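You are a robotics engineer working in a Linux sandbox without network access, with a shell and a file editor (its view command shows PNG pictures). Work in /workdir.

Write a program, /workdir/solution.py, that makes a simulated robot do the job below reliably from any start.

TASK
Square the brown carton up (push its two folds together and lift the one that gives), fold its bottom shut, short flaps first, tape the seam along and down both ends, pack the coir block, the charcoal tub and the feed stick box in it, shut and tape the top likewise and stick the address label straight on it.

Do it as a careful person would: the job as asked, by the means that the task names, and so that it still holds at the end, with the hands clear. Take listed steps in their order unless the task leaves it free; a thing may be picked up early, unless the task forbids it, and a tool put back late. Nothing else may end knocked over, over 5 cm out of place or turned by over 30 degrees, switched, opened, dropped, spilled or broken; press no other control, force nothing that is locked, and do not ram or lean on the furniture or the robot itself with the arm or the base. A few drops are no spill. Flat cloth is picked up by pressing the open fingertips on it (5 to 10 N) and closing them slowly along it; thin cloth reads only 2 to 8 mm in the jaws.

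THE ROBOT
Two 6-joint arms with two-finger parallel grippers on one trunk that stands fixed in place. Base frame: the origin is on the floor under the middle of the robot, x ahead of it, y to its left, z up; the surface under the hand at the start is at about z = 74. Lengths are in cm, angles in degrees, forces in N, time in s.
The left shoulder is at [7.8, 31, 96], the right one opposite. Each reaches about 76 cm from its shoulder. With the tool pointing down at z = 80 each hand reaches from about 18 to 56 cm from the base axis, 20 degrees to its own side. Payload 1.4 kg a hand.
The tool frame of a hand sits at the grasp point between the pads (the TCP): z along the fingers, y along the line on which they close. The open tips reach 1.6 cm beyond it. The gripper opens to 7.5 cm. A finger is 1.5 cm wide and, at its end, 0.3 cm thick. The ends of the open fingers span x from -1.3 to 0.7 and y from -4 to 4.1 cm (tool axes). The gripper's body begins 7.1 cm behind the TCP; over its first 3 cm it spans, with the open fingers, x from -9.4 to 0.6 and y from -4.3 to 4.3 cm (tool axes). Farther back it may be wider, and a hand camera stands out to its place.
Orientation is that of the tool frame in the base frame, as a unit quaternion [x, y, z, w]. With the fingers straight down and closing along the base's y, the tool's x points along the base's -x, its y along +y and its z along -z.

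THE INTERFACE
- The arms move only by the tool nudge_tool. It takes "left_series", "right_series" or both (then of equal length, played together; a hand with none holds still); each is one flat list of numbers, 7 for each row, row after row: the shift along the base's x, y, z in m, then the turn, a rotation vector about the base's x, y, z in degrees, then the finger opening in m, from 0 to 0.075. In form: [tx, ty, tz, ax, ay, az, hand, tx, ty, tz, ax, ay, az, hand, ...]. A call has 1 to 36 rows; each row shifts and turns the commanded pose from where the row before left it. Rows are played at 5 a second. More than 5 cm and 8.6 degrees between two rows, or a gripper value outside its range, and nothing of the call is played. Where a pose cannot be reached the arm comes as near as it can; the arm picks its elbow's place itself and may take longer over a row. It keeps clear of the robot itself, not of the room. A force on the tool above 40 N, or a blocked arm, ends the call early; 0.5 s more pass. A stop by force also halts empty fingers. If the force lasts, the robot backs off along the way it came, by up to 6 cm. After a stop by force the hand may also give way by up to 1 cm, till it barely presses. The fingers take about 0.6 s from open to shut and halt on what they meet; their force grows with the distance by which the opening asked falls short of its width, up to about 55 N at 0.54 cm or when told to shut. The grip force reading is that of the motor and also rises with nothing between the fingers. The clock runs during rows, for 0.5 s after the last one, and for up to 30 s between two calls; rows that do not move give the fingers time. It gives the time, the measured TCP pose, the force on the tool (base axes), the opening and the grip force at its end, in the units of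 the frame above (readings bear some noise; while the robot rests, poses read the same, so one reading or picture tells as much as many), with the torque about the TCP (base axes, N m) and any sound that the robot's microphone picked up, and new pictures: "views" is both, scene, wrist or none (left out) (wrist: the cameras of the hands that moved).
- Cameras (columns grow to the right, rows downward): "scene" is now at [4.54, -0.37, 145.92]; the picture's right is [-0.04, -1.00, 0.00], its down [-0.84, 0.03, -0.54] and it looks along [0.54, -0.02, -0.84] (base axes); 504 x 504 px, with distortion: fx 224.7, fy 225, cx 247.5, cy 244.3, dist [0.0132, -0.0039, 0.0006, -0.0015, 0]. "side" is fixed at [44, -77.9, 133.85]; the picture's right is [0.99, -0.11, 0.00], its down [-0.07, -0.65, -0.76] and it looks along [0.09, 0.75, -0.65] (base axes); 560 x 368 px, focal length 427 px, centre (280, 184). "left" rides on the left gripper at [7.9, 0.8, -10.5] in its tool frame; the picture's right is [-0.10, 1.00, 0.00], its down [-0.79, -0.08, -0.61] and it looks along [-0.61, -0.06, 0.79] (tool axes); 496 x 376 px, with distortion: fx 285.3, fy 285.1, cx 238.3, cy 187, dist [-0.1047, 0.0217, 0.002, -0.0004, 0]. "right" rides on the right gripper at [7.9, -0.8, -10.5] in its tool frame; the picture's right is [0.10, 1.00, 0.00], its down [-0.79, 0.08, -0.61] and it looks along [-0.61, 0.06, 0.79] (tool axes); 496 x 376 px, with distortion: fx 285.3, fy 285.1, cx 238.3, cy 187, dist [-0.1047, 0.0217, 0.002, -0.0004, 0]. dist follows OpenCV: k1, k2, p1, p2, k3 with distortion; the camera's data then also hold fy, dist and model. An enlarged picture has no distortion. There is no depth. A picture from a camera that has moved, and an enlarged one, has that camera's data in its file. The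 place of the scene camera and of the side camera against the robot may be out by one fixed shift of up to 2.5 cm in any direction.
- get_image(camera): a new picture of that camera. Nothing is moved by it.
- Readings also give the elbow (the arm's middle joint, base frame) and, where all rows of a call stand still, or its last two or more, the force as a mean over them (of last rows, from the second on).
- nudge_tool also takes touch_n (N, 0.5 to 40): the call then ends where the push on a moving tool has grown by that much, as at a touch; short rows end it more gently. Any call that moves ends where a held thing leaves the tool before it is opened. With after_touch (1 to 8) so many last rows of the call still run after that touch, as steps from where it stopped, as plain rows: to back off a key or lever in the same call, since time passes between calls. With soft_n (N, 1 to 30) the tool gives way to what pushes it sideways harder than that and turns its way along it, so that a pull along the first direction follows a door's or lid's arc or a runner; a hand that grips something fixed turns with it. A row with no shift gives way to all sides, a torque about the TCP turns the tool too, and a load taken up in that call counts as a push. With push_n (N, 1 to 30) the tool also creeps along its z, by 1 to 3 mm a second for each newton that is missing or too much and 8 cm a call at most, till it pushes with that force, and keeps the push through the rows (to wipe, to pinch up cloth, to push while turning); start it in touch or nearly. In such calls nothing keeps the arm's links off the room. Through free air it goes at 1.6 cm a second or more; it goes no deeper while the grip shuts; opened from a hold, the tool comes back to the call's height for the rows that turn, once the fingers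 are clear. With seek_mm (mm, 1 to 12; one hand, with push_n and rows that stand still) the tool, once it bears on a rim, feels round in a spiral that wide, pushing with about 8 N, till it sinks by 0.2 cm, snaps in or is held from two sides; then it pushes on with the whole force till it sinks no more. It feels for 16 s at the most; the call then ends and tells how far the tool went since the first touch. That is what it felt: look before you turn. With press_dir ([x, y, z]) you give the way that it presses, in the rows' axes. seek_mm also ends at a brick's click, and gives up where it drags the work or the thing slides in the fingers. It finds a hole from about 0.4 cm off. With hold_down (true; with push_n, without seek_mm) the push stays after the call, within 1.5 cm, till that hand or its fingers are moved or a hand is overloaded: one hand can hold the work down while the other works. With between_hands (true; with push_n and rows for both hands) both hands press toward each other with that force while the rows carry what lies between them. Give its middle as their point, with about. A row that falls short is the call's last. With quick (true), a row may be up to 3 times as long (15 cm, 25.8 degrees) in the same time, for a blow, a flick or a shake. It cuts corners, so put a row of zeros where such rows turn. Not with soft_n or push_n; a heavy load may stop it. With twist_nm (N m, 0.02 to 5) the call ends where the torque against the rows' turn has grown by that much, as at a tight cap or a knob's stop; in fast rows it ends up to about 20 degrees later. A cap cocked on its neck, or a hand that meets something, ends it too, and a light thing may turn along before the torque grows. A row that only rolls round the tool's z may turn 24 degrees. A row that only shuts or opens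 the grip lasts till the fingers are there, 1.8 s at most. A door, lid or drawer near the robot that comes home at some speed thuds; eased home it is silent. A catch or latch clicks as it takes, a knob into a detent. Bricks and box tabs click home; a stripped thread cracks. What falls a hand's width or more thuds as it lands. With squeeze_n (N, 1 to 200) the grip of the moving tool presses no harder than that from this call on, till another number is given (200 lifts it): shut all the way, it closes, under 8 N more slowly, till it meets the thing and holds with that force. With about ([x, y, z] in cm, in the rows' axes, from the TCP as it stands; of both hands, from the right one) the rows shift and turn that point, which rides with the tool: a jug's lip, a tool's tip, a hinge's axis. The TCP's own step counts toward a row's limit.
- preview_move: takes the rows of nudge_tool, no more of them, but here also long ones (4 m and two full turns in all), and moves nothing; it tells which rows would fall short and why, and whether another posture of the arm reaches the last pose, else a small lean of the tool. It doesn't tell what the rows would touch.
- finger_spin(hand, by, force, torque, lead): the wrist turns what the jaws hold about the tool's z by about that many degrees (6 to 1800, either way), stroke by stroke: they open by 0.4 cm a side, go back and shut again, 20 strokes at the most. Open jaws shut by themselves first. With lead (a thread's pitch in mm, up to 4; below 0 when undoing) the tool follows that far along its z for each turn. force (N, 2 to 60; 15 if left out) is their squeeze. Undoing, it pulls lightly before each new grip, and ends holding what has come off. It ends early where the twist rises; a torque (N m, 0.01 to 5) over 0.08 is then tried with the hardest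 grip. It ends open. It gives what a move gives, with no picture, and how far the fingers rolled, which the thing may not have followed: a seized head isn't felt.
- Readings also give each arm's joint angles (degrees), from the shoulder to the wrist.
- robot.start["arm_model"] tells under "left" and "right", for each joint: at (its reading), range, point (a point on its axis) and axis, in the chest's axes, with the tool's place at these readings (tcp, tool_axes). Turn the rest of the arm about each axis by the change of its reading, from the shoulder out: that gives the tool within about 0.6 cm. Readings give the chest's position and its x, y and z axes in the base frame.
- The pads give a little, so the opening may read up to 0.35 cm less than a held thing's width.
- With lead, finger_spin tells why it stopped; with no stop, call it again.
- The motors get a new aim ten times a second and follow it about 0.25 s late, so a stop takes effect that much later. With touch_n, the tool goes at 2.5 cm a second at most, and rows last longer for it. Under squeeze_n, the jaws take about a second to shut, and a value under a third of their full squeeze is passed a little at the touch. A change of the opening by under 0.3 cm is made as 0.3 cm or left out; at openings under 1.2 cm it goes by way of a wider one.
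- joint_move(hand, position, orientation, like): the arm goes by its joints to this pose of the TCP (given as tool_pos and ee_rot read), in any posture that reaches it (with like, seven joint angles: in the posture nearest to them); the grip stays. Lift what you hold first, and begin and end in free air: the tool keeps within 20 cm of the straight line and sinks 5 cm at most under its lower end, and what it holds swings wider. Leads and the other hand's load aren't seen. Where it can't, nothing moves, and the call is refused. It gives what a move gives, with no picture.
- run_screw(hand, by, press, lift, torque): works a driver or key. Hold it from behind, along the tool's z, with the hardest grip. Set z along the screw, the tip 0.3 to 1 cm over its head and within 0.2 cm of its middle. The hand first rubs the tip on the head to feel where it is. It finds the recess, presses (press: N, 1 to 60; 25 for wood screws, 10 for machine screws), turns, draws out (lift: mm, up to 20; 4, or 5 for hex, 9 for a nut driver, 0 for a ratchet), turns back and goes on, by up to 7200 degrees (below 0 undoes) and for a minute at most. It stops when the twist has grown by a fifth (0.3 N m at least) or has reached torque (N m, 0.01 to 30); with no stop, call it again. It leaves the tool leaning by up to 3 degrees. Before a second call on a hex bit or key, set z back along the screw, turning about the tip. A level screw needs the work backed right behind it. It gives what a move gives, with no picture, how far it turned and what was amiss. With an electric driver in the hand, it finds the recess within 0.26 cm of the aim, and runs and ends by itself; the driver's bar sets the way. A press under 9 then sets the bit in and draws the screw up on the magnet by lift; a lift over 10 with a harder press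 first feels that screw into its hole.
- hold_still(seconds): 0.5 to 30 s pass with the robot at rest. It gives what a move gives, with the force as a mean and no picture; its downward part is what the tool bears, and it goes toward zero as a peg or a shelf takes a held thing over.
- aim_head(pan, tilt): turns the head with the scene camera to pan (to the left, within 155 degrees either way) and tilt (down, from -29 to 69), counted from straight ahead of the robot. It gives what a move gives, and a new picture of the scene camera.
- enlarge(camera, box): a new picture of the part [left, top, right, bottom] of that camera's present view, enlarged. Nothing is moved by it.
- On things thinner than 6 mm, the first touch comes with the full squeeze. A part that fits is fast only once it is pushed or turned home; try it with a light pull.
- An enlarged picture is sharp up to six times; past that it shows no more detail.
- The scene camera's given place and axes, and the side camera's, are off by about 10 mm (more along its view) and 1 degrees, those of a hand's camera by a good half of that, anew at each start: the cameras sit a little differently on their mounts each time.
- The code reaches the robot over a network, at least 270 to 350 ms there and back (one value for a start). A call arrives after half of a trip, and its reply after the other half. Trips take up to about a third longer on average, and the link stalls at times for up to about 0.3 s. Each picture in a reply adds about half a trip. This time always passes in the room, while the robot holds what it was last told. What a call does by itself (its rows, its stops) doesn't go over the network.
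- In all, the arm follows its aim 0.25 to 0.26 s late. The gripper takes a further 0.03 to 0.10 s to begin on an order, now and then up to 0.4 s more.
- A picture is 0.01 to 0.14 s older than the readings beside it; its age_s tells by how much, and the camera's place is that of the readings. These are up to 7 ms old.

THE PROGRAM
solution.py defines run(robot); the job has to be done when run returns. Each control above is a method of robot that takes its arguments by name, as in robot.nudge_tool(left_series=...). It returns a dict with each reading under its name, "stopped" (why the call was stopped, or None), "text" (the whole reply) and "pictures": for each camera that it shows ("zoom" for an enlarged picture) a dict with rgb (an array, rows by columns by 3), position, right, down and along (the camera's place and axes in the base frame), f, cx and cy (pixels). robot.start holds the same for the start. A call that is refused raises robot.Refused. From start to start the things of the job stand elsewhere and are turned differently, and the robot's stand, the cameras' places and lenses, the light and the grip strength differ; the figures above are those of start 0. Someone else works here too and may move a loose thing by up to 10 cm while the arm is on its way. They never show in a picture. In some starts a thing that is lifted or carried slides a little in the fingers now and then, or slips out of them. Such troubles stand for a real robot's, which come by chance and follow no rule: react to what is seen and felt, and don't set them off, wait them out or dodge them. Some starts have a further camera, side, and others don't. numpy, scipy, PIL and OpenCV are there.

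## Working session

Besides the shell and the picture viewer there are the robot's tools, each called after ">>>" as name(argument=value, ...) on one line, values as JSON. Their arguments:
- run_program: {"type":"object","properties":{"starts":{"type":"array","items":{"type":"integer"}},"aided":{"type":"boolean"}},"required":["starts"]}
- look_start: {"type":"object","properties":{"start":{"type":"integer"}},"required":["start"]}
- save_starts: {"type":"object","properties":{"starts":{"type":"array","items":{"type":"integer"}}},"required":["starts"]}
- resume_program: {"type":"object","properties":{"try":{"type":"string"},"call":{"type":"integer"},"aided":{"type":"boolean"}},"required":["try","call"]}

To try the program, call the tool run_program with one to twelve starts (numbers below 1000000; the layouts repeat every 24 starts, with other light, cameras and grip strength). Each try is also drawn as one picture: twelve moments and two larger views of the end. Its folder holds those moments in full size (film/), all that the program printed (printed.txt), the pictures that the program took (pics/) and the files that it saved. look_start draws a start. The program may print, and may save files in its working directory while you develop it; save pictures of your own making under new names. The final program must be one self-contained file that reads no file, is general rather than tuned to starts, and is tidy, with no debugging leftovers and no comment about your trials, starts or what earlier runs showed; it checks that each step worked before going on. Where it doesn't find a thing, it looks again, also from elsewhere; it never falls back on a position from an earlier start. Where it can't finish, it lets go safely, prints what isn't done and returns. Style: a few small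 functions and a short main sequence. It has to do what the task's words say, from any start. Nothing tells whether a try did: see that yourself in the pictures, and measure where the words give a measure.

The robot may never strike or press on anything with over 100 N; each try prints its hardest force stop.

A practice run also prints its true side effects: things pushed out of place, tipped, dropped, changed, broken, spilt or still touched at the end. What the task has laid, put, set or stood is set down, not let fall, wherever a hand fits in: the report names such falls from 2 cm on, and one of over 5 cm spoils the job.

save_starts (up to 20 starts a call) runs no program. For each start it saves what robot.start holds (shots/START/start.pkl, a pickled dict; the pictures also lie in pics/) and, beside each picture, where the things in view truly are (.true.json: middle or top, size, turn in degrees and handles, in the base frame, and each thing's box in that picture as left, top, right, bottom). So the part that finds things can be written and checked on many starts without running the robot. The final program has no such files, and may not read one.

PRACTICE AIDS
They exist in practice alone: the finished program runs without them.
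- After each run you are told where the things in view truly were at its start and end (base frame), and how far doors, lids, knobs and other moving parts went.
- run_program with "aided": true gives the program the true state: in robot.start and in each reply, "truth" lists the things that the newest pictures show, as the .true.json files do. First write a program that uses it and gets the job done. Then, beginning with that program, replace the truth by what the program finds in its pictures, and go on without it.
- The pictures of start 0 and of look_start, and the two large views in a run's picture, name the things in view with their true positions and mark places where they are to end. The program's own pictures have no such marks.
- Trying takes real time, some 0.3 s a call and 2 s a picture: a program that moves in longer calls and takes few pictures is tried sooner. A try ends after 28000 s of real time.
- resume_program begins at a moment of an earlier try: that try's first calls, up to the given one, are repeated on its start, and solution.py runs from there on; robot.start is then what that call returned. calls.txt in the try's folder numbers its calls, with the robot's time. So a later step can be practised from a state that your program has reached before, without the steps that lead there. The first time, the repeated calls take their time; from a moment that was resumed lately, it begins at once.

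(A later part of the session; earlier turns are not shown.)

```bash
cd /workdir && cat src/k_tape.py
```

```text
# ---------------------------------------------------------------- the tape gun

GUN_WEIGHT, GUN_MIDDLE = 4.5, vec(2.5, 0, 2.7)
GUN_BALLS = np.array([(*(ROLL + 2.9 * heading(a)), 2.9) for a in range(0, 360, 45)]
                     + [(x, -1.7, 3, 1.6) for x in (-14, -11.5, -9, -6.5, -4)]
                     + [(14.2, -5.1, z, 1.25) for z in (1.2, 3, 4.6)] + [(12.5, -3, z, 0.8) for z in (0.8, 3, 5)])


def gun_grip(tilt, along, side):
    """The tool pose on the gun's handle; side is 1 with the hand's camera towards the roll, else -1."""
    return Pose((along, -1.7, 2.6), tool_axes(vec(sin(tilt), 0, -cos(tilt)), X * side))


TAPING_GRIP = gun_grip(10, -4.8, 1)


def grip_rooms(job, gun, grip):
    """The margins of the open right hand on the lying gun and above it."""
    boxes = job.space.boxes([GUN], [(gun @ box, half) for box, half in KINDS[GUN].boxes[:4]])
    yield job.space.room("right", gun @ grip, boxes, 5) + 1
    yield job.space.room("right", gun @ grip + Z * 8, boxes, 5)


def take_gun(job, grip):
    pick_up(job, "right", GUN, job.places[GUN], grip, GUN_BALLS, 2.2, 5, 200)


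def leave_gun(job, place):
    rig, pose = job.rig, place @ job.held["right"][1]
    job.space.travel("right", pose + Z * 4, speed=3)
    rig.feel("right", [pose + Z * 0.2], 0.7, 14)
    rig.set_grip("right", 5)
    job.release("right")
    job.put(GUN, place)
    rig.move({"right": pose + Z * 8}, speed=2)
    job.park("right")
    locate(job, GUN, radius=20)


def move_gun(job, places):
    """Carries the gun to the first of these places that can be reached."""
    locate(job, GUN)
    grips = [gun_grip(tilt, along, -1) for along in (-5, -6.5) for tilt in range(10, 51, 10)]
    place, grip = job.space.best(product(range(len(places)), range(len(grips))),
                                 lambda o: chain(grip_rooms(job, job.places[GUN], grips[o[1]]),
                                                 grip_rooms(job, places[o[0]], grips[o[1]])),
                                 "move the tape gun", lambda o: o[0] / 50 + o[1] / 20, enough=1.5)
    take_gun(job, grips[grip])
    leave_gun(job, places[place])


def lay_gun_ready(job):
    """Lays the gun aside, turned so that the hand can take it the way round that taping needs."""
    if GUN in job.turned and min(grip_rooms(job, job.places[GUN], TAPING_GRIP)) > 0.5:
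        return
    roll, things = job.homes[GUN] @ ROLL, job.space.boxes([GUN, "table"])
    gap = lambda place: things.gaps(carried(place, GUN_BALLS)).min()
    places = [placed(vec(x, y, roll[2]), rot(Z, yaw), ROLL) for x, y, yaw in product(
        np.arange(job.edge + 8, roll[0] + 1, 2), range(-62, -47, 2), (35, 42, 50, 60))]
    places = [place for place in places if gap(place) > 1.5 and min(grip_rooms(job, place, TAPING_GRIP)) > 1.2]
    move_gun(job, sorted(places, key=lambda place: norm(place @ ROLL - (41, -59, 77)) - min(gap(place), 8))[:40])
    job.turned.add(GUN)


def put_gun_back(job):
    for attempt in range(3):
        off, turn = job.places[GUN].gap(job.homes[GUN])
        if off < 2.5 and turn < 12:
            return
        move_gun(job, [job.homes[GUN] + shift for shift in (0 * X, -1.5 * X, Y - X)])
    raise Failed("the tape gun is not back in its place")


# ---------------------------------------------------------------- taping

def seam_frame(carton, end):
    """The middle of the shut end's outer face, with y along the seam to the left and z up."""
    middle = carton.middle() + carton.pose.axes[:, 0] * end * (HEIGHT / 2 + CARD)
    return level(*middle[:2], carton.stance()[2], middle[2])


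def gun_pose(seam, along, height, lean):
    """The tool pose that puts the roller there, the handle leaning ahead of it."""
    down, ahead = seam.axes @ vec(0, -sin(lean), -cos(lean)), seam.axes @ vec(0, cos(lean), -sin(lean))
    return placed(seam @ vec(0, along, height), np.column_stack([down, -ahead, cross(ahead, down)]), ROLLER) @ TAPING_GRIP


class Strip:
    """A strip of tape being laid; `aim` is the seam as the hand has to follow it to keep the roller on it."""

    def __init__(self, job, seam):
        self.job, self.rig, self.seam, self.aim = job, job.rig, seam, seam

    def roll(self, *points, speed=0.8):
        """Leads the roller through points (along, height, lean, push along, push up); gives what was heard."""
        held, press = TAPING_GRIP.inverse(), self.job.press
        poses = [press("right", press("right", gun_pose(self.aim, *point[:3]), Z * GUN_WEIGHT, held @ GUN_MIDDLE),
                       self.aim.axes @ vec(0, *point[3:]), held @ ROLLER) for point in points]
        self.rig.move({"right": poses}, speed=speed, rest=2)
        return self.rig.state["text"]

    def roller(self):
        return self.aim.inverse() @ (self.rig.pose("right") @ (TAPING_GRIP.inverse() @ ROLLER))

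    def centre(self):
        """Steers to the seam by the edge between the roller's black end and its tape, if the head can see that."""
        middle = vec(0, self.roller()[1], max(self.roller()[2], 1.2))
        view = self.rig.zoom(around_point(self.seam @ middle, 7))
        facing = unit((self.seam.inverse() @ view.camera.pos - middle) * (0, 1, 1))
        across = np.arange(-7, 1.5, 0.05)
        lines = np.array([middle + 1.2 * rot(X, turn) @ facing + across[:, None] * X for turn in range(-30, 31, 15)])
        tint = tints(cv2.GaussianBlur(view.rgb, (0, 0), 1))
        red, bright = (sample(tint[..., k], view.pixels(self.seam @ lines)).mean(0) for k in (0, 2))
        edge = max(range(36, len(across) - 8), key=lambda k: (red + bright)[k + 4] - (red + bright)[k - 4])
        if red[edge + 7] - red[edge - 7] > 0.2 and min(bright[edge - 34], bright[edge + 7]) - bright[edge - 7] > 0.4:
            self.aim -= self.seam.axes[:, 0] * np.clip(across[edge] + 2.6, -2, 2)

    def up_first_wall(self):
        """Rolls up the first wall till the roller is felt to slip over the edge."""
        self.roll((-15, 2.5, -25, 0, 0), speed=2)
        self.centre()
        self.roll((-15, -4.8, -25, 0, 0), speed=2)
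        start = self.roll((-14, -4.8, -25, 0, 0), (-12.5, -4.8, -25, 5, 0), speed=0.5)
        if " rip" not in start + self.roll((self.roller()[1], -3.2, -25, 4.2, 0)):
            raise Failed("the tape did not stick on the first wall")
        wall, sounds = self.roller()[1], ""
        for height in np.arange(-2.5, 4, 0.7):
            sounds += self.roll((wall, height, -25, 4.2, 0))
            if self.roller()[1] > wall + 1:
                self.aim += self.seam.axes @ vec(0.5, 0, height - 0.5)
                return sounds + self.roll((wall + 1, 1.2, -25, 1, -7))
        raise Failed("the tape gun did not get over the first edge")

    def along_top(self, *points):
        sounds = ""
        for along, lean, push in points:
            self.centre()
            sounds += self.roll((along, 1.2, lean, 1, -push))
        return sounds

    def down_last_wall(self):
        """Rolls on till the roller is felt to drop off the edge, then down the last wall."""
        top, sounds = self.roller()[2], ""
        for along in np.arange(9.2, 16, 0.7):
            sounds += self.roll((along, 1.2, 45, 1, -6))
            if self.roller()[2] < top - 0.8:
                self.wall = along + 0.8
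                sounds += self.roll((self.wall, -1, 45, -1, 0), (self.wall, -1.3, 45, -4.5, 0))
                return sounds + self.roll((self.wall, -3.3, 45, -4.5, 0))
        raise Failed("the tape gun did not get over the last edge")

    def cut(self):
        """Ends the strip half way down the wall, tilts the gun till its blade meets the wall, and takes it away."""
        self.roll((self.wall, -4.8, 45, -4.5, 0))
        for lean in (35, 25, 15):
            if "snap" in self.roll((self.wall, -4.8, lean, -4.5, 0)):
                break
        self.roll((self.wall + 3, -4.8, lean, 0, 0), (self.wall + 4, 3, lean, 0, 0), speed=1.5)


def bear_down(job, pose, asked, force):
    """The left fingertips press down at about this pose, and harder until they feel the force."""
    for attempt in range(6):
        job.rig.move({"left": job.press("left", pose, -Z * asked)}, speed=0.6, rest=3)
        missing = force - job.rig.force("left")[2]
        if missing < 3:
            return
        asked += min(0.9 * missing, 12)
    raise Failed("the left hand found no hold on the carton")


def hold_flaps(job, seam, end):
    """The open left hand presses both long flaps shut ahead of the gun."""
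    space, shut = job.space, job.around(job.carton.changed(flaps={(wall, end): 90 for wall in LONG}))
    gun = space.balls("right", gun_pose(seam, 0, 1.2, 0))

    turns = tips_first(rot(X, -lean) @ tool_axes(-Z, Y * side) for lean in range(10, 70, 5) for side in (1, -1))
    pose = lambda axes, height: touching(seam @ vec(0, 8.5, height), seam.axes @ axes, Z, OPEN)

    def rooms(axes):
        yield space.room("left", pose(axes, 0), shut, OPEN, gun, (pose(axes, 0) @ TIP, 6))
        yield space.room("left", pose(axes, 6.5), space.boxes(), OPEN)
    choice = space.best(turns, rooms, "hold the flaps", lambda axes: 2.3 * abs(axes[1, 2] + sin(35)))
    space.travel("left", pose(choice, 6.5), width=OPEN)
    job.rig.move({"left": [job.press("left", pose(choice, height), -Z * 22 * max(0, 1 - height / 4.5))
                           for height in range(5, 0, -1)]}, speed=0.6)
    bear_down(job, pose(choice, 0), 22, 20)
    job.expect(job.carton.changed(flaps={(wall, end): 90 for wall in LONG}))
    return pose(choice, 0)


def hold_carton(job, seam):
    """The left fingertips press on the far flap, clear of the gun's way over the last edge."""
    space, boxes = job.space, job.space.boxes()
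    gun = np.vstack([space.balls("right", gun_pose(seam, *point))
                     for point in ((0, 1.2, 0), (4, 1.2, 20), (8.5, 1.2, 45), (12.5, 0, 45), (12.5, -5.5, 45))])
    turns = [axes for axes in tips_first(tool_turns(72, 12)) if axes[:, 2] @ seam.axes[:, 0] < 0.1]
    pose = lambda o: touching(seam @ vec(5.6, o[1], 0), o[0], Z)
    choice = space.best(product(turns, (2, 7)), lambda o: [space.room("left", pose(o), boxes, SHUT, gun, (pose(o) @ TIP, 6))],
                        "hold the carton", lambda o: 2 + 2 * o[0][2, 2], enough=1.5)
    space.travel("left", pose(choice) + Z * 2.5, width=SHUT)
    bear_down(job, pose(choice), 16, 23)
    return pose(choice)


def lift_off(job, pose):
    job.rig.move({"left": [pose, pose + Z * 3]}, speed=1)


def tape_is_seen(job, seam):
    """Whether the tape's red shows all along the seam and down the left wall, which the head can see."""
    top = np.array([(0, along, 0) for along in np.arange(-10, 10.1, 1.25)])
    tail = np.array([(0, LENGTH / 2 + CARD, -depth) for depth in np.arange(1.5, 4.1, 0.5)])
    view = job.rig.zoom(around_point(seam.pos, 15))
    red = lambda points: sample(tints(cv2.GaussianBlur(view.rgb, (0, 0), 1.5))[..., 0], view.pixels(seam @ points))
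    redder = lambda line: np.minimum(red(line - X), red(line + X)) - (red(line - 5 * X) + red(line + 5 * X)) / 2
    return redder(top).min() > 0.04 and redder(tail).mean() > 0.022


def tape_seam(job, end):
    shift_to(job, job.place)
    locate(job, GUN)
    lay_gun_ready(job)
    take_gun(job, TAPING_GRIP)
    seam = seam_frame(job.carton, end)
    job.space.travel("right", gun_pose(seam, -16, -5, -22))
    confirm_carton(job)
    held = hold_flaps(job, seam, end)
    see_carton(job, shut=end)
    strip = Strip(job, seam_frame(job.carton, end))
    sounds = strip.up_first_wall() + strip.along_top((-8, -12, 10), (-4, 0, 10), (0, 0, 10))
    lift_off(job, held)
    held = hold_carton(job, strip.seam)
    sounds += strip.along_top((4, 20, 10), (8.5, 45, 6)) + strip.down_last_wall()
    strip.cut()
    lift_off(job, held)
    job.park("left")
    leave_gun(job, job.places[GUN])
    see_carton(job)
    if min(job.carton.flaps[wall, end] for wall in LONG) < 72:
        raise Failed("the tape does not hold the flaps")
    if "snap" in sounds or not tape_is_seen(job, seam_frame(job.carton, end)):
        raise Failed("the tape has a gap")
    job.taped.add(end)
    job.seen = job.carton.changed(flaps={(wall, end): 90 for wall in LONG + SHORT})
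    job.expect(job.seen)
```

```bash
cd /workdir && cat src/a_geo.py src/b_view.py src/c_rig.py
```

```text
import copy
from collections import namedtuple
from contextlib import suppress
from itertools import chain, product, repeat

import cv2
import numpy as np
from scipy.ndimage import map_coordinates
from scipy.optimize import least_squares
from scipy.spatial.transform import Rotation

X, Y, Z = np.eye(3)
SIDE = {"left": 1.0, "right": -1.0}
TABLE = 74.0
OPEN, SHUT = 7.5, 0.0


class Failed(Exception):
    """A step did not work and could not be put right."""


# ---------------------------------------------------------------- geometry

def vec(*values):
    return np.array(values, float)


def norm(v):
    return float(np.linalg.norm(v))


def unit(v):
    return np.asarray(v, float) / norm(v)


def from_rotvec(degrees):
    return cv2.Rodrigues(np.radians(np.asarray(degrees, float)))[0]


def rotvec(matrix):
    return Rotation.from_matrix(matrix).as_rotvec(degrees=True)


def rot(axis, degrees):
    return from_rotvec(unit(axis) * degrees)


def sin(degrees):
    return np.sin(np.radians(degrees))


def cos(degrees):
    return np.cos(np.radians(degrees))


def heading(degrees):
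    return vec(cos(degrees), sin(degrees), 0)


def bearing(v):
    return float(np.degrees(np.arctan2(v[1], v[0])))


def wrap(degrees, period=360.0):
    return (degrees + period / 2) % period - period / 2


def cross(a, b):
    return vec(a[1] * b[2] - a[2] * b[1], a[2] * b[0] - a[0] * b[2], a[0] * b[1] - a[1] * b[0])


def tool_axes(along, camera_side):
    """Tool frame with its fingers along one direction and its camera towards another."""
    z = unit(along)
    x = unit(camera_side - z * np.dot(camera_side, z))
    return np.column_stack([x, cross(z, x), z])


class Pose:
    """A place and axes. pose @ other chains two poses, pose @ points carries points into the room."""

    def __init__(self, pos=(0, 0, 0), axes=np.eye(3)):
        self.pos, self.axes = np.array(pos, float), np.array(axes, float)

    def __matmul__(self, other):
        if isinstance(other, Pose):
            return Pose(self @ other.pos, self.axes @ other.axes)
        return self.pos + np.asarray(other, float) @ self.axes.T

    def __add__(self, shift):
        return Pose(self.pos + shift, self.axes)

    def __sub__(self, shift):
        return Pose(self.pos - shift, self.axes)

    def inverse(self):
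        return Pose(-self.pos @ self.axes, self.axes.T)

    def turned(self, matrix, about):
        return Pose(about + matrix @ (self.pos - about), matrix @ self.axes)

    def towards(self, other, part):
        turn = from_rotvec(rotvec(other.axes @ self.axes.T) * part)
        return Pose(self.pos + (other.pos - self.pos) * part, turn @ self.axes)

    def gap(self, other):
        return norm(other.pos - self.pos), norm(rotvec(other.axes @ self.axes.T))


def placed(point, axes, at):
    """The pose with these axes that puts its own point `at` on `point`."""
    return Pose(point - axes @ at, axes)


def level(x, y, yaw, z=TABLE):
    return Pose((x, y, z), rot(Z, yaw))


# ---------------------------------------------------------------- arm kinematics

JOINT_LOW = vec(-148, -88, 2, -88, -88, -118)
JOINT_HIGH = vec(148, 118, 175, 88, 88, 118)
STIFFNESS = vec(160, 260, 170, 16, 16, 10.5)  # N m per radian
WRIST_TO_TCP = vec(4.4, 0, 16.63)
UPPER, FORE, FORE_BEND, WRIST = 26.4, 25.22, 13.76, 7.4
TIP = vec(0.2, 0, 1.6)
DOWN = tool_axes(-Z, -X)


def arm_base(hand):
    return vec(6, 30 * SIDE[hand], 96)


def arm_links(hand, q):
    """Shoulder, elbow, wrist joint, wrist centre and the tool pose for joint angles."""
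    out, side = heading(q[0]), heading(q[0] + 90)
    upper, fore, last = (out * sin(a) + Z * cos(a) for a in (q[1], q[1] + q[2] - FORE_BEND, sum(q[1:4])))
    shoulder = arm_base(hand) + 2 * out
    elbow = shoulder + UPPER * upper
    joint = elbow + FORE * fore
    centre = joint + WRIST * last
    axes = np.column_stack([cross(side, last), side, last]) @ rot(X, q[4]) @ rot(Z, q[5])
    return shoulder, elbow, joint, centre, Pose(centre + axes @ WRIST_TO_TCP, axes)


def tool_pose(hand, q):
    return arm_links(hand, q)[4]


def joints_for(hand, pose):
    """Elbow-up joint angles for a tool pose, and how many degrees they keep from their limits."""
    centre = pose @ -WRIST_TO_TCP - arm_base(hand)
    out, side = heading(bearing(centre)), heading(bearing(centre) + 90)
    z = pose.axes[:, 2]
    swing = -np.degrees(np.arcsin(np.clip(z @ side, -1, 1)))
    pitch = wrap(np.degrees(np.arctan2(z @ out, z[2])) - 135) + 135
    last = out * sin(pitch) + Z * cos(pitch)
    unrolled = np.column_stack([cross(side, last), side, last]) @ rot(X, swing)
    roll = bearing(pose.axes[:, 0] @ unrolled)
    joint = centre - WRIST * last - 2 * out
    reach = norm(joint)
    bend = np.arccos(np.clip((reach ** 2 - UPPER ** 2 - FORE ** 2) / (2 * UPPER * FORE), -1, 1))
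    lift = np.degrees(np.arctan2(joint @ out, joint[2])
                      - np.arctan2(FORE * np.sin(bend), UPPER + FORE * np.cos(bend)))
    elbow = np.degrees(bend) + FORE_BEND
    q = vec(bearing(centre), lift, elbow, pitch - lift - elbow, swing, roll)
    return q, min((q - JOINT_LOW).min(), (JOINT_HIGH - q).min(), 4 * (UPPER + FORE - 0.5 - reach))


class Arm:
    """Converts between the poses that an arm's motors read and where its hand truly is."""

    def __init__(self, hand):
        self.hand = hand
        self.mount = np.zeros(3)
        self.set_errors(np.zeros(15))

    def set_errors(self, errors):
        self.errors, self.offsets = errors, errors[:6]
        self.base = Pose(errors[6:9]) @ Pose().turned(from_rotvec(errors[9:12]), arm_base(self.hand))
        self.camera_turn = from_rotvec(errors[12:15])

    def pose_at(self, q):
        return self.base @ tool_pose(self.hand, q + self.offsets)

    def joints(self, pose):
        q, margin = joints_for(self.hand, self.base.inverse() @ pose)
        q = q - self.offsets
        return q, min(margin, (q - JOINT_LOW).min(), (JOINT_HIGH - q).min())

    def true(self, reading):
        return self.pose_at(joints_for(self.hand, reading)[0])

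    def reading(self, pose):
        return tool_pose(self.hand, self.joints(pose)[0])

    def pressing(self, pose, force, at=TIP):
        """The pose to aim at so that the soft joints hold the tool at `pose`, its point `at` pushing with force."""
        q = self.joints(pose)[0]
        levers = np.array([self.pose_at(q + step) @ at - self.pose_at(q) @ at for step in 0.01 * np.eye(6)])
        return self.pose_at(q + np.degrees(np.degrees(levers @ force) / STIFFNESS))

    def camera(self, q, nominal):
        return self.pose_at(q) @ Pose(nominal.pos + self.mount, self.camera_turn @ nominal.axes)


# ---------------------------------------------------------------- pictures

class View:
    """A picture together with the camera that took it."""

    def __init__(self, picture):
        self.rgb = np.asarray(picture["rgb"])
        axes = np.column_stack([picture["right"], picture["down"], picture["along"]])
        self.camera = Pose(picture["position"], Rotation.from_matrix(axes).as_matrix())
        self.focal = vec(picture["f"], picture.get("fy", picture["f"]))
        self.centre = vec(picture["cx"], picture["cy"])
        self.dist = np.array(picture.get("dist", [0] * 5), float)
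        self.size = vec(*self.rgb.shape[1::-1])

    def pixels(self, points):
        p = self.camera.inverse() @ points
        depth = np.maximum(p[..., 2], 0.5)
        x, y = np.clip(p[..., 0] / depth, -1.6, 1.6), np.clip(p[..., 1] / depth, -1.6, 1.6)
        k1, k2, p1, p2, _ = self.dist
        r2 = x * x + y * y
        gain = 1 + k1 * r2 + k2 * r2 * r2
        return self.centre + self.focal * np.stack([x * gain + 2 * p1 * x * y + p2 * (r2 + 2 * x * x),
                                                    y * gain + p1 * (r2 + 2 * y * y) + 2 * p2 * x * y], -1)

    def rays(self, pixels):
        flat = (np.asarray(pixels, float).reshape(-1, 1, 2) - self.centre) / self.focal
        flat = cv2.undistortPoints(flat, np.eye(3), self.dist)[:, 0]
        rays = np.column_stack([flat, np.ones(len(flat))]) @ self.camera.axes.T
        return rays.reshape(np.shape(pixels)[:-1] + (3,))

    def on_plane(self, pixels, point, normal=Z):
        rays, eye = self.rays(pixels), self.camera.pos
        return eye + rays * (np.dot(point - eye, normal) / (rays @ normal))[..., None]

    def shows(self, pixels, border=2):
        return ((pixels > border) & (pixels < self.size - 1 - border)).all(-1)

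    def warmth(self):
        """How much redder than blue each pixel is; card stands out from the table by this."""
        rgb = self.rgb.astype(np.float32)
        return cv2.GaussianBlur((rgb[..., 0] - rgb[..., 2]) / (rgb.sum(2) + 10), (0, 0), 0.7)


def sample(image, pixels, order=1):
    return map_coordinates(image, [pixels[..., 1], pixels[..., 0]], order=order, mode="nearest")


class Edges:
    """Points along the straight edges of a thing, each with the way out of the thing."""

    def __init__(self, segments, spacing=0.5):
        rows = [(a + (b - a) * part, unit(b - a), out)
                for a, b, out in (np.array(s, float) for s in segments)
                for part in np.linspace(0, 1, max(2, int(norm(b - a) / spacing)))]
        self.points, self.along, self.out = (np.array(column) for column in zip(*rows))

    def in_view(self, view, pose):
        """The points' pixels and the outward normals of the edges there."""
        at = view.pixels(pose @ self.points)
        normal = (view.pixels(pose @ (self.points + 0.1 * self.along)) - at)[:, ::-1] * (1, -1)
        normal /= np.linalg.norm(normal, axis=1, keepdims=True) + 1e-9
        outward = ((view.pixels(pose @ (self.points + 0.1 * self.out)) - at) * normal).sum(1)
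        return at, normal * np.sign(outward)[:, None]


class Match:
    """Where a picture shows the card's edges, looked for within `reach` pixels of where they should be."""

    def __init__(self, view, edges, pose, reach, shift=(0, 0)):
        at, normal = edges.in_view(view, pose)
        at = at + shift
        steps = np.arange(-reach - 1.5, reach + 1.6, 0.5)
        lines = at[:, None] + normal[:, None] * steps[:, None]
        warmth = sample(view.warmth(), lines)
        dark = cv2.dilate((view.rgb.max(2) < 0.45 * np.percentile(view.rgb, 80)).astype(np.uint8), np.ones((5, 5)))
        hidden = (sample(dark, lines, 0) > 0) | ~view.shows(lines)
        drop = (warmth[:, :-4] - warmth[:, 4:]) * ~(hidden[:, :-4] | hidden[:, 4:])
        drop *= warmth[:, 4:] < 0.6 * warmth[:, :-4] + 0.02
        best = drop[:, 1:-1].argmax(1) + 1
        before, peak, after = (drop[np.arange(len(at)), best + k] for k in (-1, 0, 1))
        offset = steps[best + 2] + 0.25 * (before - after) / np.minimum(before - 2 * peak + after, -1e-6)
        found = (peak > 0.035) & (before > 0) & (after > 0)
        self.view, self.points = view, edges.points[found]
        self.pixels, self.normal = (at + normal * offset[:, None])[found], normal[found]

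    def misfit(self, pose):
        return ((self.view.pixels(pose @ self.points) - self.pixels) * self.normal).sum(1)


def best_shift(view, edges, pose, reach):
    """The shift in the picture that lays the most of these edges on edges of card."""
    at, normal = edges.in_view(view, pose)
    warmth = cv2.GaussianBlur(view.warmth(), (0, 0), 2.5)
    grid = np.arange(-reach, reach + 1, 3.0)
    shifts = np.stack(np.meshgrid(grid, grid), -1).reshape(-1, 1, 2)
    drop = sample(warmth, at + shifts - 7 * normal) - sample(warmth, at + shifts + 7 * normal)
    return shifts[(np.clip(drop, -0.15, 0.15) * view.shows(at + shifts)).sum(1).argmax(), 0]


def fingertips(pictures):
    """The pixels of the two open fingertips, from hand pictures with bright things behind them."""
    bright = np.percentile([p.max(2) for p in pictures], 75, axis=0).astype(np.float32)
    bright = cv2.resize(bright, None, fx=4, fy=4, interpolation=cv2.INTER_CUBIC)
    rows = len(bright)
    limit = (np.percentile(bright[rows * 2 // 3:], 20) + np.median(bright[rows // 4:rows // 2])) / 2
    mask = cv2.morphologyEx((bright < limit).astype(np.uint8), cv2.MORPH_OPEN, np.ones((5, 5)))
    mask[:rows * 3 // 10] = 0
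    labels = cv2.connectedComponents(mask)[1]
    v, u = np.nonzero(labels == np.bincount(labels[rows * 3 // 4:].ravel(), minlength=2)[1:].argmax() + 1)
    pixels = (np.column_stack([u, v]) + 0.5) / 4 - 0.5
    tips = []
    for side in (-1, 1):
        half = pixels[(pixels[:, 0] - bright.shape[1] / 8) * side > 25]
        height = half @ vec(-0.3 * side, -1)
        tips.append(half[height > height.max() - 1].mean(0) if len(half) else (0, 0))
    return np.array(tips)


# ---------------------------------------------------------------- the robot

def hand_camera(hand):
    s = SIDE[hand]
    along, down = vec(-0.61, -0.06 * s, 0.79), vec(-0.79, -0.08 * s, -0.61)
    return Pose((7.9, 0.8 * s, -10.5), tool_axes(along, cross(down, along)))


class Rig:
    """The robot, moved and read in true room coordinates."""

    def __init__(self, robot):
        self.robot, self.state = robot, robot.start
        self.arms = {hand: Arm(hand) for hand in SIDE}
        self.sent = {hand: self.read(hand) for hand in SIDE}
        self.grip = {hand: OPEN for hand in SIDE}
        self.head, self.whole = Pose(), None
        self.greys = {camera: [] for camera in ("scene", *SIDE)}

    def read(self, hand):
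        return Pose(self.state[hand + "_tool_pos"], Rotation.from_quat(self.state[hand + "_ee_rot"]).as_matrix())

    def pose(self, hand):
        return self.arms[hand].true(self.read(hand))

    def aim(self, hand):
        return self.arms[hand].true(self.sent[hand])

    def force(self, hand):
        return np.array(self.state[hand + "_wrist_force"])

    def width(self, hand):
        return self.state[hand + "_gripper_width"]

    def _steps(self, ways, grip, speed):
        """Cuts the hands' ways into rows of equal number, each a pose and an opening."""
        steps = {hand: [] for hand in ways}
        last = {hand: self.aim(hand) for hand in ways}
        for leg in zip(*ways.values()):
            gaps = [last[hand].gap(pose) for hand, pose in zip(ways, leg)]
            count = int(max(max(length / speed, angle / min(7.0, 4 * speed)) for length, angle in gaps) + 0.999) or 1
            for hand, pose in zip(ways, leg):
                opening = self.grip[hand] if grip is None else grip
                steps[hand] += [(last[hand].towards(pose, (k + 1) / count), opening) for k in range(count)]
                last[hand] = pose
        return steps

    def _rows(self, hand, steps):
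        poses = [self.sent[hand]] + [self.arms[hand].reading(pose) for pose, _ in steps]
        return np.ravel([(*(new.pos - last.pos) / 100, *rotvec(new.axes @ last.axes.T), opening / 100)
                         for last, new, (_, opening) in zip(poses, poses[1:], steps)]).tolist()

    def move(self, ways, speed=3.0, grip=None, rest=0, **options):
        """Moves hands along {hand: pose or poses}, speed cm a row; with touch_n, tells whether they went all the way."""
        ways = {hand: [way] if isinstance(way, Pose) else list(way) for hand, way in ways.items()}
        steps = self._steps(ways, grip, speed)
        steps = {hand: rows + rows[-1:] * rest for hand, rows in steps.items()}
        for first in range(0, len(next(iter(steps.values()))), 36):
            stopped = self._play({hand: rows[first:first + 36] for hand, rows in steps.items()}, options)
            if stopped and "touch_n" in options and "left the tool" not in stopped:
                return False
            if stopped:
                raise Failed("a move was " + stopped.split(";")[0])
        return True

    def _play(self, steps, options):
        self.state = self.robot.nudge_tool(**{hand + "_series": self._rows(hand, steps[hand]) for hand in steps}, **options)
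        for hand, rows in steps.items():
            self.sent[hand], self.grip[hand] = self.arms[hand].reading(rows[-1][0]), rows[-1][1]
        for hand in SIDE:
            if self.state["stopped"] or hand + " hand out of reach" in self.state["text"]:
                self.sent[hand] = self.read(hand)
        return self.state["stopped"]

    def set_grip(self, hand, width, rest=1, **options):
        self._play({hand: [(self.aim(hand), width)] * (1 + rest)}, options)
        return self.width(hand)

    def feel(self, hand, way, speed, force):
        """Follows a way until it is stopped twice at the same place; tells whether it got to the end."""
        way, stops = list(way), []
        while not self.move({hand: way}, speed=speed, rest=1, touch_n=force):
            here = self.pose(hand)
            if any(here.gap(stop)[0] < 0.2 for stop in stops):
                return False
            stops.append(here)
            while len(way) > 1 and here.gap(way[1])[0] < way[0].gap(way[1])[0]:
                way.pop(0)
        return True

    def touch(self, hand, direction, distance):
        if self.feel(hand, [self.aim(hand) + direction * distance], 0.3, 9):
            raise Failed("the %s hand felt nothing where it should have" % hand)
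        return self.pose(hand)

    def wait(self, seconds):
        self.state = self.robot.hold_still(seconds=seconds)

    def _view(self, camera, reply, name):
        view = View(reply["pictures"][name])
        if camera in SIDE:
            reading = self.read(camera)
            view.q, view.nominal = joints_for(camera, reading)[0], reading.inverse() @ view.camera
        else:
            view.nominal = view.camera
        greys = self.greys[camera] = (self.greys[camera] + [grey_tint(view.rgb)])[:8]
        view.source, view.grey = camera, vec(*np.percentile(greys, 25, axis=0)[:2], np.median(greys, 0)[2])
        return self.locate(view)

    def locate(self, view):
        """Gives a view its camera's true pose."""
        known = view.source in SIDE
        view.camera = self.arms[view.source].camera(view.q, view.nominal) if known else self.head @ view.nominal
        return view

    def look(self, camera):
        return self._view(camera, self.robot.get_image(camera=camera), camera)

    def face_table(self):
        self.whole = self._view("scene", self.robot.aim_head(pan=-15, tilt=58), "scene")

    def zoom(self, points):
        """An enlarged picture of the scene camera round these points."""
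        whole = self.locate(self.whole)
        pixels = whole.pixels(points)
        low, high = pixels.min(0), pixels.max(0)
        half = whole.size * min(0.5, max(((high - low) / whole.size).max() / 2, 0.06))
        middle = np.clip((low + high) / 2, half, whole.size - half)
        box = [float(value) for value in (*(middle - half), *(middle + half))]
        return self._view("scene", self.robot.enlarge(camera="scene", box=box), "zoom")
```

```bash
cd /workdir && cat src/e_plan.py src/f_carton.py src/g_a_things.py src/g_job.py
```

```text
# ---------------------------------------------------------------- keeping clear of things

FINGER = np.array([(x, y, z, r) for xs, y, z, r in (
    ((0.45, -0.15), 0.1, 1.38, 0.22), ((0.35, -0.9), 0.15, 0.5, 0.33), ((0.3, -0.9, -2.1), 0.25, -0.6, 0.4),
    ((0.15, -1.6, -3.3), 0.45, -2, 0.55), ((-0.1, -2.6, -5), 0.8, -3.5, 0.8),
    ((-0.4, -3, -5.5, -8.2), 1.2, -5.2, 1.15)) for x in xs])
PALM = np.array([(x, y, -7.25, 1.15) for x in (-0.2, -3.1, -6, -8.9) for y in (-2.9, 0, 2.9)]
                + [(-4.4, 0, -10.5, 3.1), (-4.4, 0, -13.5, 3.1), (1, 0, -11, 1.6), (4.5, 0, -11.5, 1.6),
                   (8.2, -1.3, -11.8, 2), (8.2, 1.3, -11.8, 2)])
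LINK_RADII = vec(3.3, 3.3, 3.3, 4.1, 4.1, 4.3, 4, 4, 4, 4, 5, 4, 4, 4)
STAND = [(Pose((-3, 0, 70)), vec(17, 45, 19.3)), (Pose((0, 0, 120)), vec(5, 5, 32))]


def carried(pose, balls):
    return np.column_stack([pose @ balls[:, :3], balls[:, 3]])


def hand_balls(width):
    finger = FINGER + (0, width / 2, 0, 0)
    return np.vstack([finger, finger * (1, -1, 1, 1), PALM])


def link_balls(arm, q):
    shoulder, elbow, joint, centre, _ = arm_links(arm.hand, q + arm.offsets)
    motor = unit(cross(centre - joint, heading(q[0] + 90)))
    points = [centre + 6 * motor, centre + 3.5 * motor, (centre + joint) / 2 + 4.5 * motor, centre, (centre + joint) / 2,
              *np.linspace(joint, elbow, 6), *np.linspace(elbow, shoulder, 6)[1:4]]
    return np.column_stack([arm.base @ points, LINK_RADII])


def ball_gap(these, those):
    apart = np.linalg.norm(these[:, None, :3] - those[None, :, :3], axis=2)
    return (apart - these[:, 3:] - those[:, 3]).min()


class Boxes:
    """Obstacles, each a pose and its half sizes."""

    def __init__(self, boxes):
        self.pos = np.array([pose.pos for pose, _ in boxes])[:, None]
        self.axes = np.array([pose.axes for pose, _ in boxes])
        self.half = np.array([half for _, half in boxes])[:, None]

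    def gaps(self, balls):
        out = abs((balls[:, :3] - self.pos) @ self.axes) - self.half
        return (np.linalg.norm(np.maximum(out, 0), axis=2) + np.minimum(out.max(2), 0)).min(0) - balls[:, 3]


def tool_turns(max_tilt=90, step=15, about=-Z):
    """Tool axes that point within max_tilt of a direction, with the camera on every side."""
    frame = tool_axes(about, X if abs(about[0]) < 0.9 else Z)
    return [frame @ rot(heading(side), tilt) @ rot(Z, roll)
            for tilt in np.arange(0, max_tilt + 1, step)
            for side in np.linspace(0, 360, max(1, round(360 * sin(tilt) / step)), endpoint=False)
            for roll in np.arange(0, 360, 1.5 * step)]


def stopovers(first, last):
    """Joint angles to try on the way from one posture to another: none, then the arm raised, then any nearby."""
    inside = lambda q: np.clip(q, JOINT_LOW + 10, JOINT_HIGH - 10)
    yield first
    for lift in (10, 20, 30, 42):
        for q in (first, last):
            yield inside(q + vec(0, -1, 0, 1, 0, 0) * min(lift, q[1] + 15))
    random = np.random.default_rng(0)
    for attempt in range(500):
        spread = vec(12, 12, 12, 18, 18, 18) * min(0.4 + attempt / 50, 2.5)
        yield inside(first + (last - first) * random.uniform(-0.1, 1.1) + spread * random.normal(size=6) - (0, 12, 0, -8, 0, 0))


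class Space:
    """Knows what stands in the room, rates hand poses by the room they leave and finds ways between them."""

    def __init__(self, rig):
        self.rig, self.stand = rig, Boxes(STAND)
        self.things = {"table": [(Pose((90, 0, TABLE - 20)), vec(80, 120, 20))]}
        self.loads = {hand: np.zeros((0, 4)) for hand in SIDE}

    def boxes(self, without=(), more=()):
        return Boxes([box for name, boxes in self.things.items() if name not in without for box in boxes] + list(more))

    def balls(self, hand, pose=None, width=None, q=None, load=True):
        pose = pose or self.rig.aim(hand)
        width = self.rig.width(hand) if width is None else width
        q = self.rig.arms[hand].joints(pose)[0] if q is None else q
        return np.vstack([carried(pose, np.vstack([hand_balls(width), self.loads[hand][:None if load else 0]])),
                          link_balls(self.rig.arms[hand], q)])

    def other(self, hand):
        return self.balls("left" if hand == "right" else "right")

    def room(self, hand, pose, boxes, width=None, other=None, touch=None):
        """The least of the pose's margins, in cm; touch = (point, radius) marks the part that is meant to touch."""
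        q, margin = self.rig.arms[hand].joints(pose)
        if margin < 0:
            return margin / 5
        balls = self.balls(hand, pose, width, q)
        gaps = boxes.gaps(balls)
        if touch is not None:
            gaps += 3 * np.clip(1.5 - np.linalg.norm(balls[:, :3] - touch[0], axis=1) / touch[1], 0, 1)
        apart = 9 if other is None else ball_gap(balls, other) - 1.5
        return min(margin / 5, gaps.min(), self.stand.gaps(balls[:-2]).min() - 1.5, apart)

    @staticmethod
    def best(options, rooms, what, cost=lambda option: 0, enough=2.0, least=0.2):
        """The option with the most room for its cost; rooms(option) yields its margins one by one."""
        chosen, top = None, -np.inf
        for option in sorted(options, key=cost):
            price, room = cost(option), enough
            if enough - price <= top:
                break
            for margin in rooms(option):
                room = min(room, margin)
                if room < least or room - price <= top:
                    break
            else:
                chosen, top = option, room - price
        if chosen is None:
            raise Failed("found no way to " + what)
        return chosen

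    def way(self, hand, goal, width=None):
        """A free way by the joints from where the hand is to the goal."""
        arm, start, boxes, other = self.rig.arms[hand], self.rig.aim(hand), self.boxes(), self.other(hand)
        room = lambda pose: self.room(hand, pose, boxes, width, other)
        ends = [(pose, room(pose)) for pose in (start, goal)]

        def leg(a, b):
            poses = [arm.pose_at(q) for q in np.linspace(a, b, int(abs(b - a).max() / 4) + 2)[1:]]
            needed = lambda pose: min(1.8, *(at - 0.15 + 0.12 * norm(pose.pos - end.pos) for end, at in ends))
            return poses if all(room(pose) >= needed(pose) for pose in poses[::-1]) else None

        first, last = arm.joints(start)[0], arm.joints(goal)[0]
        trees = [[(first, [])], [(last, [])]]
        for middle in stopovers(first, last):
            links = []
            for tree in trees:
                q, path = min(tree, key=lambda node: norm(node[0] - middle))
                links.append(leg(q, middle))
                if links[-1]:
                    tree.append((middle, path + links[-1]))
            if all(links):
                return trees[0][-1][1] + trees[1][-1][1][-2::-1] + [goal]
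        raise Failed("found no free way for the %s hand" % hand)

    def travel(self, hand, goal, width=None, speed=4.5, rest=0):
        """Takes the hand to the goal; its opening changes on the way, where there is the most room."""
        before = self.rig.width(hand)
        way = self.way(hand, goal, before if width is None else max(before, width))
        legs = [(way, width, rest)]
        if width is not None and abs(width - before) > 0.5:
            boxes = self.boxes()
            rooms = [min(4, boxes.gaps(self.balls(hand, pose)).min()) for pose in [self.rig.aim(hand)] + way[:-1]]
            split = int(np.argmax(rooms))
            legs = [(way[:split], None, 0), (way[split:], width, rest)]
        for poses, grip, rows in legs:
            if poses:
                self.rig.move({hand: poses}, speed=speed, grip=grip, rest=rows)
        if self.rig.pose(hand).gap(goal)[0] > 3:
            raise Failed("the %s hand did not get where it was sent" % hand)

    def withdraw(self, hand):
        """Takes a hand out of a tight place, upwards or back along its fingers, whichever is freer."""
        start, boxes, ways = self.rig.pose(hand), self.boxes(), []
        room = lambda pose: self.room(hand, pose, boxes)
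        for direction in (Z, -start.axes[:, 2], unit(Z - start.axes[:, 2])):
            ways.append([start])
            while room(ways[-1][-1]) < 2 and len(ways[-1]) < 14 and self.rig.arms[hand].joints(ways[-1][-1])[1] > 3:
                ways[-1].append(ways[-1][-1] + direction * 1.5)
        self.rig.move({hand: max(ways, key=lambda way: sum(min(0.3, room(pose)) - 0.4 for pose in way) + room(way[-1]))}, speed=1.5)

# ---------------------------------------------------------------- the carton

LENGTH, WIDTH, HEIGHT, CARD = 22.0, 15.0, 10.2, 0.3
LONG, SHORT = ("front", "back"), ("left", "right")
BOTTOM, TOP = -1, 1
CUBE = np.array([(x, y, z) for x in (-1, 1) for y in (-1, 1) for z in (-1, 1)])


class Carton:
    """Its own x runs from bottom to top, y from the right wall to the left one, z from the front wall to the back."""

    def __init__(self, pose, angle=2.0, flaps=None):
        self.pose, self.angle = pose, angle
        self.flaps = dict(flaps or {(wall, end): 0.0 for wall in LONG + SHORT for end in (BOTTOM, TOP)})

    def changed(self, pose=None, angle=None, flaps=()):
        return Carton(pose or self.pose, self.angle if angle is None else angle, {**self.flaps, **dict(flaps)})

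    def wall(self, name):
        """The middle of a wall's inner face, with x to the top and z outwards."""
        slant = WIDTH / 2 * vec(0, -cos(self.angle), sin(self.angle))
        across = vec(0, sin(self.angle), cos(self.angle))
        middle, out = {"front": (0 * Z, -Z), "back": (2 * slant, Z), "left": (slant + Y * LENGTH / 2, across),
                       "right": (slant - Y * LENGTH / 2, -across)}[name]
        return self.pose @ Pose(middle + Z * CARD, np.column_stack([X, cross(out, X), out]))

    def flap(self, name, end, angle=None):
        """The middle of a flap's crease, with x along the flap to its free edge and z outwards."""
        angle = self.flaps[name, end] if angle is None else angle
        crease = HEIGHT / 2 - (0.4 if name in SHORT else 0)
        return self.wall(name) @ placed(vec(end * crease, 0, CARD / 2), rot(Z, 90 - 90 * end) @ rot(Y, angle), Z * CARD / 2)

    def panels(self):
        panels = {}
        for name, span, depth in [(name, LENGTH, 7.6) for name in LONG] + [(name, WIDTH, 7.6) for name in SHORT]:
            height = HEIGHT / 2 - (0.4 if name in SHORT else 0)
            panels[name] = self.wall(name) @ Pose(Z * CARD / 2), vec(height, (span + CARD) / 2, CARD / 2)
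            for end in (BOTTOM, TOP):
                panels[name, end] = (self.flap(name, end) @ Pose((depth / 2, 0, CARD / 2)),
                                     vec(depth / 2, span / 2 - 0.35, CARD / 2))
        return panels

    def boxes(self, without=()):
        return [box for name, box in self.panels().items() if name not in without]

    def balls(self):
        grid = np.array(list(product(np.linspace(-1, 1, 3), np.linspace(-1, 1, 7), [0])))
        return np.vstack([carried(pose, np.column_stack([grid * half, grid[:, 2] + 0.3])) for pose, half in self.boxes()])

    def corners(self):
        return np.vstack([pose @ (CUBE * half) for pose, half in self.boxes()])

    def middle(self):
        return (self.wall("front").pos + self.wall("back").pos) / 2

    def moved(self, x, y, yaw, tip, lift=0.0):
        """The carton with its middle over (x, y), tipped away from the robot by `tip` degrees and resting on the table."""
        turned = self.changed(Pose(axes=rot(Z, yaw) @ rot(Y, tip)))
        shift = vec(x, y, TABLE + lift) - vec(*turned.middle()[:2], turned.corners()[:, 2].min())
        return turned.changed(turned.pose + shift)

    def stance(self):
        """Where its middle is, how it is turned and how far it is tipped."""
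        yaw = bearing(self.pose.axes[:, 1]) - 90
        up = rot(Z, -yaw) @ self.pose.axes[:, 2]
        return vec(*self.middle()[:2], yaw, wrap(np.degrees(np.arctan2(up[0], up[2])) - 135) + 135)


# ---------------------------------------------------------------- the other things

COIR, FEED, TUB, GUN, LABEL = "coir block", "feed stick box", "charcoal tub", "tape gun", "address label"
SIZES = {COIR: vec(10, 5.2, 3.6), FEED: vec(8.5, 4.8, 3), TUB: vec(5.2, 5.2, 5.6)}
ROLL, ROLLER = vec(3.75, 0.95, 2.9), vec(14.2, -5.1, 3)
LABEL_HALF = vec(5.7, 3.8, 0)

# How a thing looks, how it may be turned, the height of its frame, the boxes that it takes up, and its upper edges.
Kind = namedtuple("Kind", "shape yaws z boxes rim")


def rim_of(*parts):
    """The edges round the upper faces of boxes and drums."""
    loops = [cv2.convexHull(np.float32(part[:, :2]))[:, 0] @ np.eye(2, 3) + Z * part[:, 2].max() for part in parts]
    return Edges([(a, b, cross(b - a, Z)) for loop in loops for a, b in zip(loop, np.roll(loop, -1, 0))])


def good_kind(name, shape, yaws=range(0, 180, 30)):
    return Kind(shape, yaws, TABLE, [(Pose(Z * SIZES[name][2] / 2), SIZES[name] / 2)],
                rim_of(np.vstack([points for points, _ in shape])))


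GUN_SHAPE = [(drum_points(*ROLL[:2], 5.4, 0.4, 5.4), "rust"), (drum_points(*ROLL[:2], 3.8, 5.4, 5.6), "green"),
             (box_points((-15.3, -2.8, 1.4), (-2.2, -0.6, 4.6)), "green")]
KINDS = {
    COIR: good_kind(COIR, [(box_points((low, -2.6, 0), (high, 2.6, 3.6)), colour)
                           for low, high, colour in ((-5, -2.7, "rust"), (2.7, 5, "rust"), (-2.7, 2.7, "plain"))]),
    FEED: good_kind(FEED, [(box_points((-4.25, -2.4, 0), (4.25, 2.4, 3)), "yellow")]),
    TUB: good_kind(TUB, [(drum_points(0, 0, 2.6, 0, 5.6), "dark")], [0]),
    GUN: Kind(GUN_SHAPE, range(-30, 91, 30), TABLE,
              [(Pose(ROLL, rot(Z, angle)), vec(5, 2.1, 2.9)) for angle in (0, 45, 90, 135)]
              + [(Pose((-8.75, -1.7, 3)), vec(6.55, 1.1, 1.6)), (Pose((13.5, -4.3, 2.9)), vec(2, 2, 2.9))],
              rim_of(*(points for points, _ in GUN_SHAPE))),
    LABEL: Kind([(box_points((-3.3, -6, -7.5), (8.5, 6, 0)), "dark"), (box_points(-LABEL_HALF, LABEL_HALF), "plain")],
                range(-45, 46, 30), TABLE + 7.5,
                [(Pose((2.6, 0, -3.75)), vec(5.9, 6, 3.75)), (Pose((-4.5, 0, -0.15)), vec(1.2, 3.8, 0.25))],
                rim_of(box_points(-LABEL_HALF, LABEL_HALF)))}
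FLAT = Kind([(box_points((-12.7, -26, 0), (12.7, 11, 0.8)), "card")], range(-60, 61, 20), TABLE, [], FLAT_EDGES)


# ---------------------------------------------------------------- the job's state

PARK = {"left": Pose((24, 42, 99), DOWN), "right": Pose((20, -57, 100), rot(Z, -45) @ DOWN)}


def other_hand(hand):
    return "left" if hand == "right" else "right"


def touching(point, axes, normal, width=SHUT):
    """The pose with these axes whose fingertips just touch the plane through a point."""
    pose = placed(point, axes, TIP)
    balls = carried(pose, hand_balls(width)[:2 * len(FINGER)])
    return pose - normal * ((balls[:, :3] - point) @ normal - balls[:, 3]).min()


def tips_first(turns, normal=Z):
    """Those tool axes with which the fingertips touch a plane first, not the fingers' sloping backs."""
    return [axes for axes in turns if (touching(0 * Z, axes, normal) @ TIP) @ normal < 0.5]


def drawn_back(pose, distance):
    return pose @ Pose(-Z * distance)


class Job:
    """The robot and what it knows of the things."""

    def __init__(self, robot):
        self.rig = Rig(robot)
        self.space = Space(self.rig)
        self.places, self.held, self.turned, self.edge = {}, {}, set(), 19.0
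        self.carton, self.seen, self.taped = None, None, set()

    def expect(self, carton):
        self.carton = carton
        self.space.things["carton"] = carton.boxes()

    def put(self, name, pose):
        self.places[name] = pose
        self.space.things[name] = [(pose @ box, half) for box, half in KINDS[name].boxes]

    def hold(self, hand, name, grip, balls):
        """Notes that a hand has taken a thing; grip is the tool's pose in the thing's frame."""
        self.space.things.pop(name, None)
        self.held[hand] = name, grip
        self.space.loads[hand] = carried(grip.inverse(), balls)

    def release(self, hand):
        self.held.pop(hand, None)
        self.space.loads[hand] = np.zeros((0, 4))

    def around(self, carton, without=(), more=()):
        """The obstacles, with the carton as given."""
        return self.space.boxes(["carton"], carton.boxes(without) + list(more))

    def park(self, *hands):
        for hand in hands or SIDE:
            if self.rig.read(hand).gap(PARK[hand])[0] > 4:
                self.space.travel(hand, self.rig.arms[hand].true(PARK[hand]))

    def pinch(self, hand):
        if not 0.12 < self.rig.set_grip(hand, SHUT) < 0.6:
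            raise Failed("the %s hand did not get hold of the flap" % hand)

    def press(self, hand, pose, force, at=TIP):
        return self.rig.arms[hand].pressing(pose, force, at)

    def hidden(self, view, point, carton=True):
        """Marks where the arms or the carton may stand between the camera and a point."""
        nearer = lambda at: norm(at - view.camera.pos) < norm(point - view.camera.pos) + 1
        balls = np.vstack([self.space.balls(hand, self.rig.pose(hand), load=False) for hand in SIDE])
        boxes = self.space.things.get("carton", []) if carton else []
        return covered(view, [ball for ball in balls if nearer(ball[:3])], [box for box in boxes if nearer(box[0].pos)])
```

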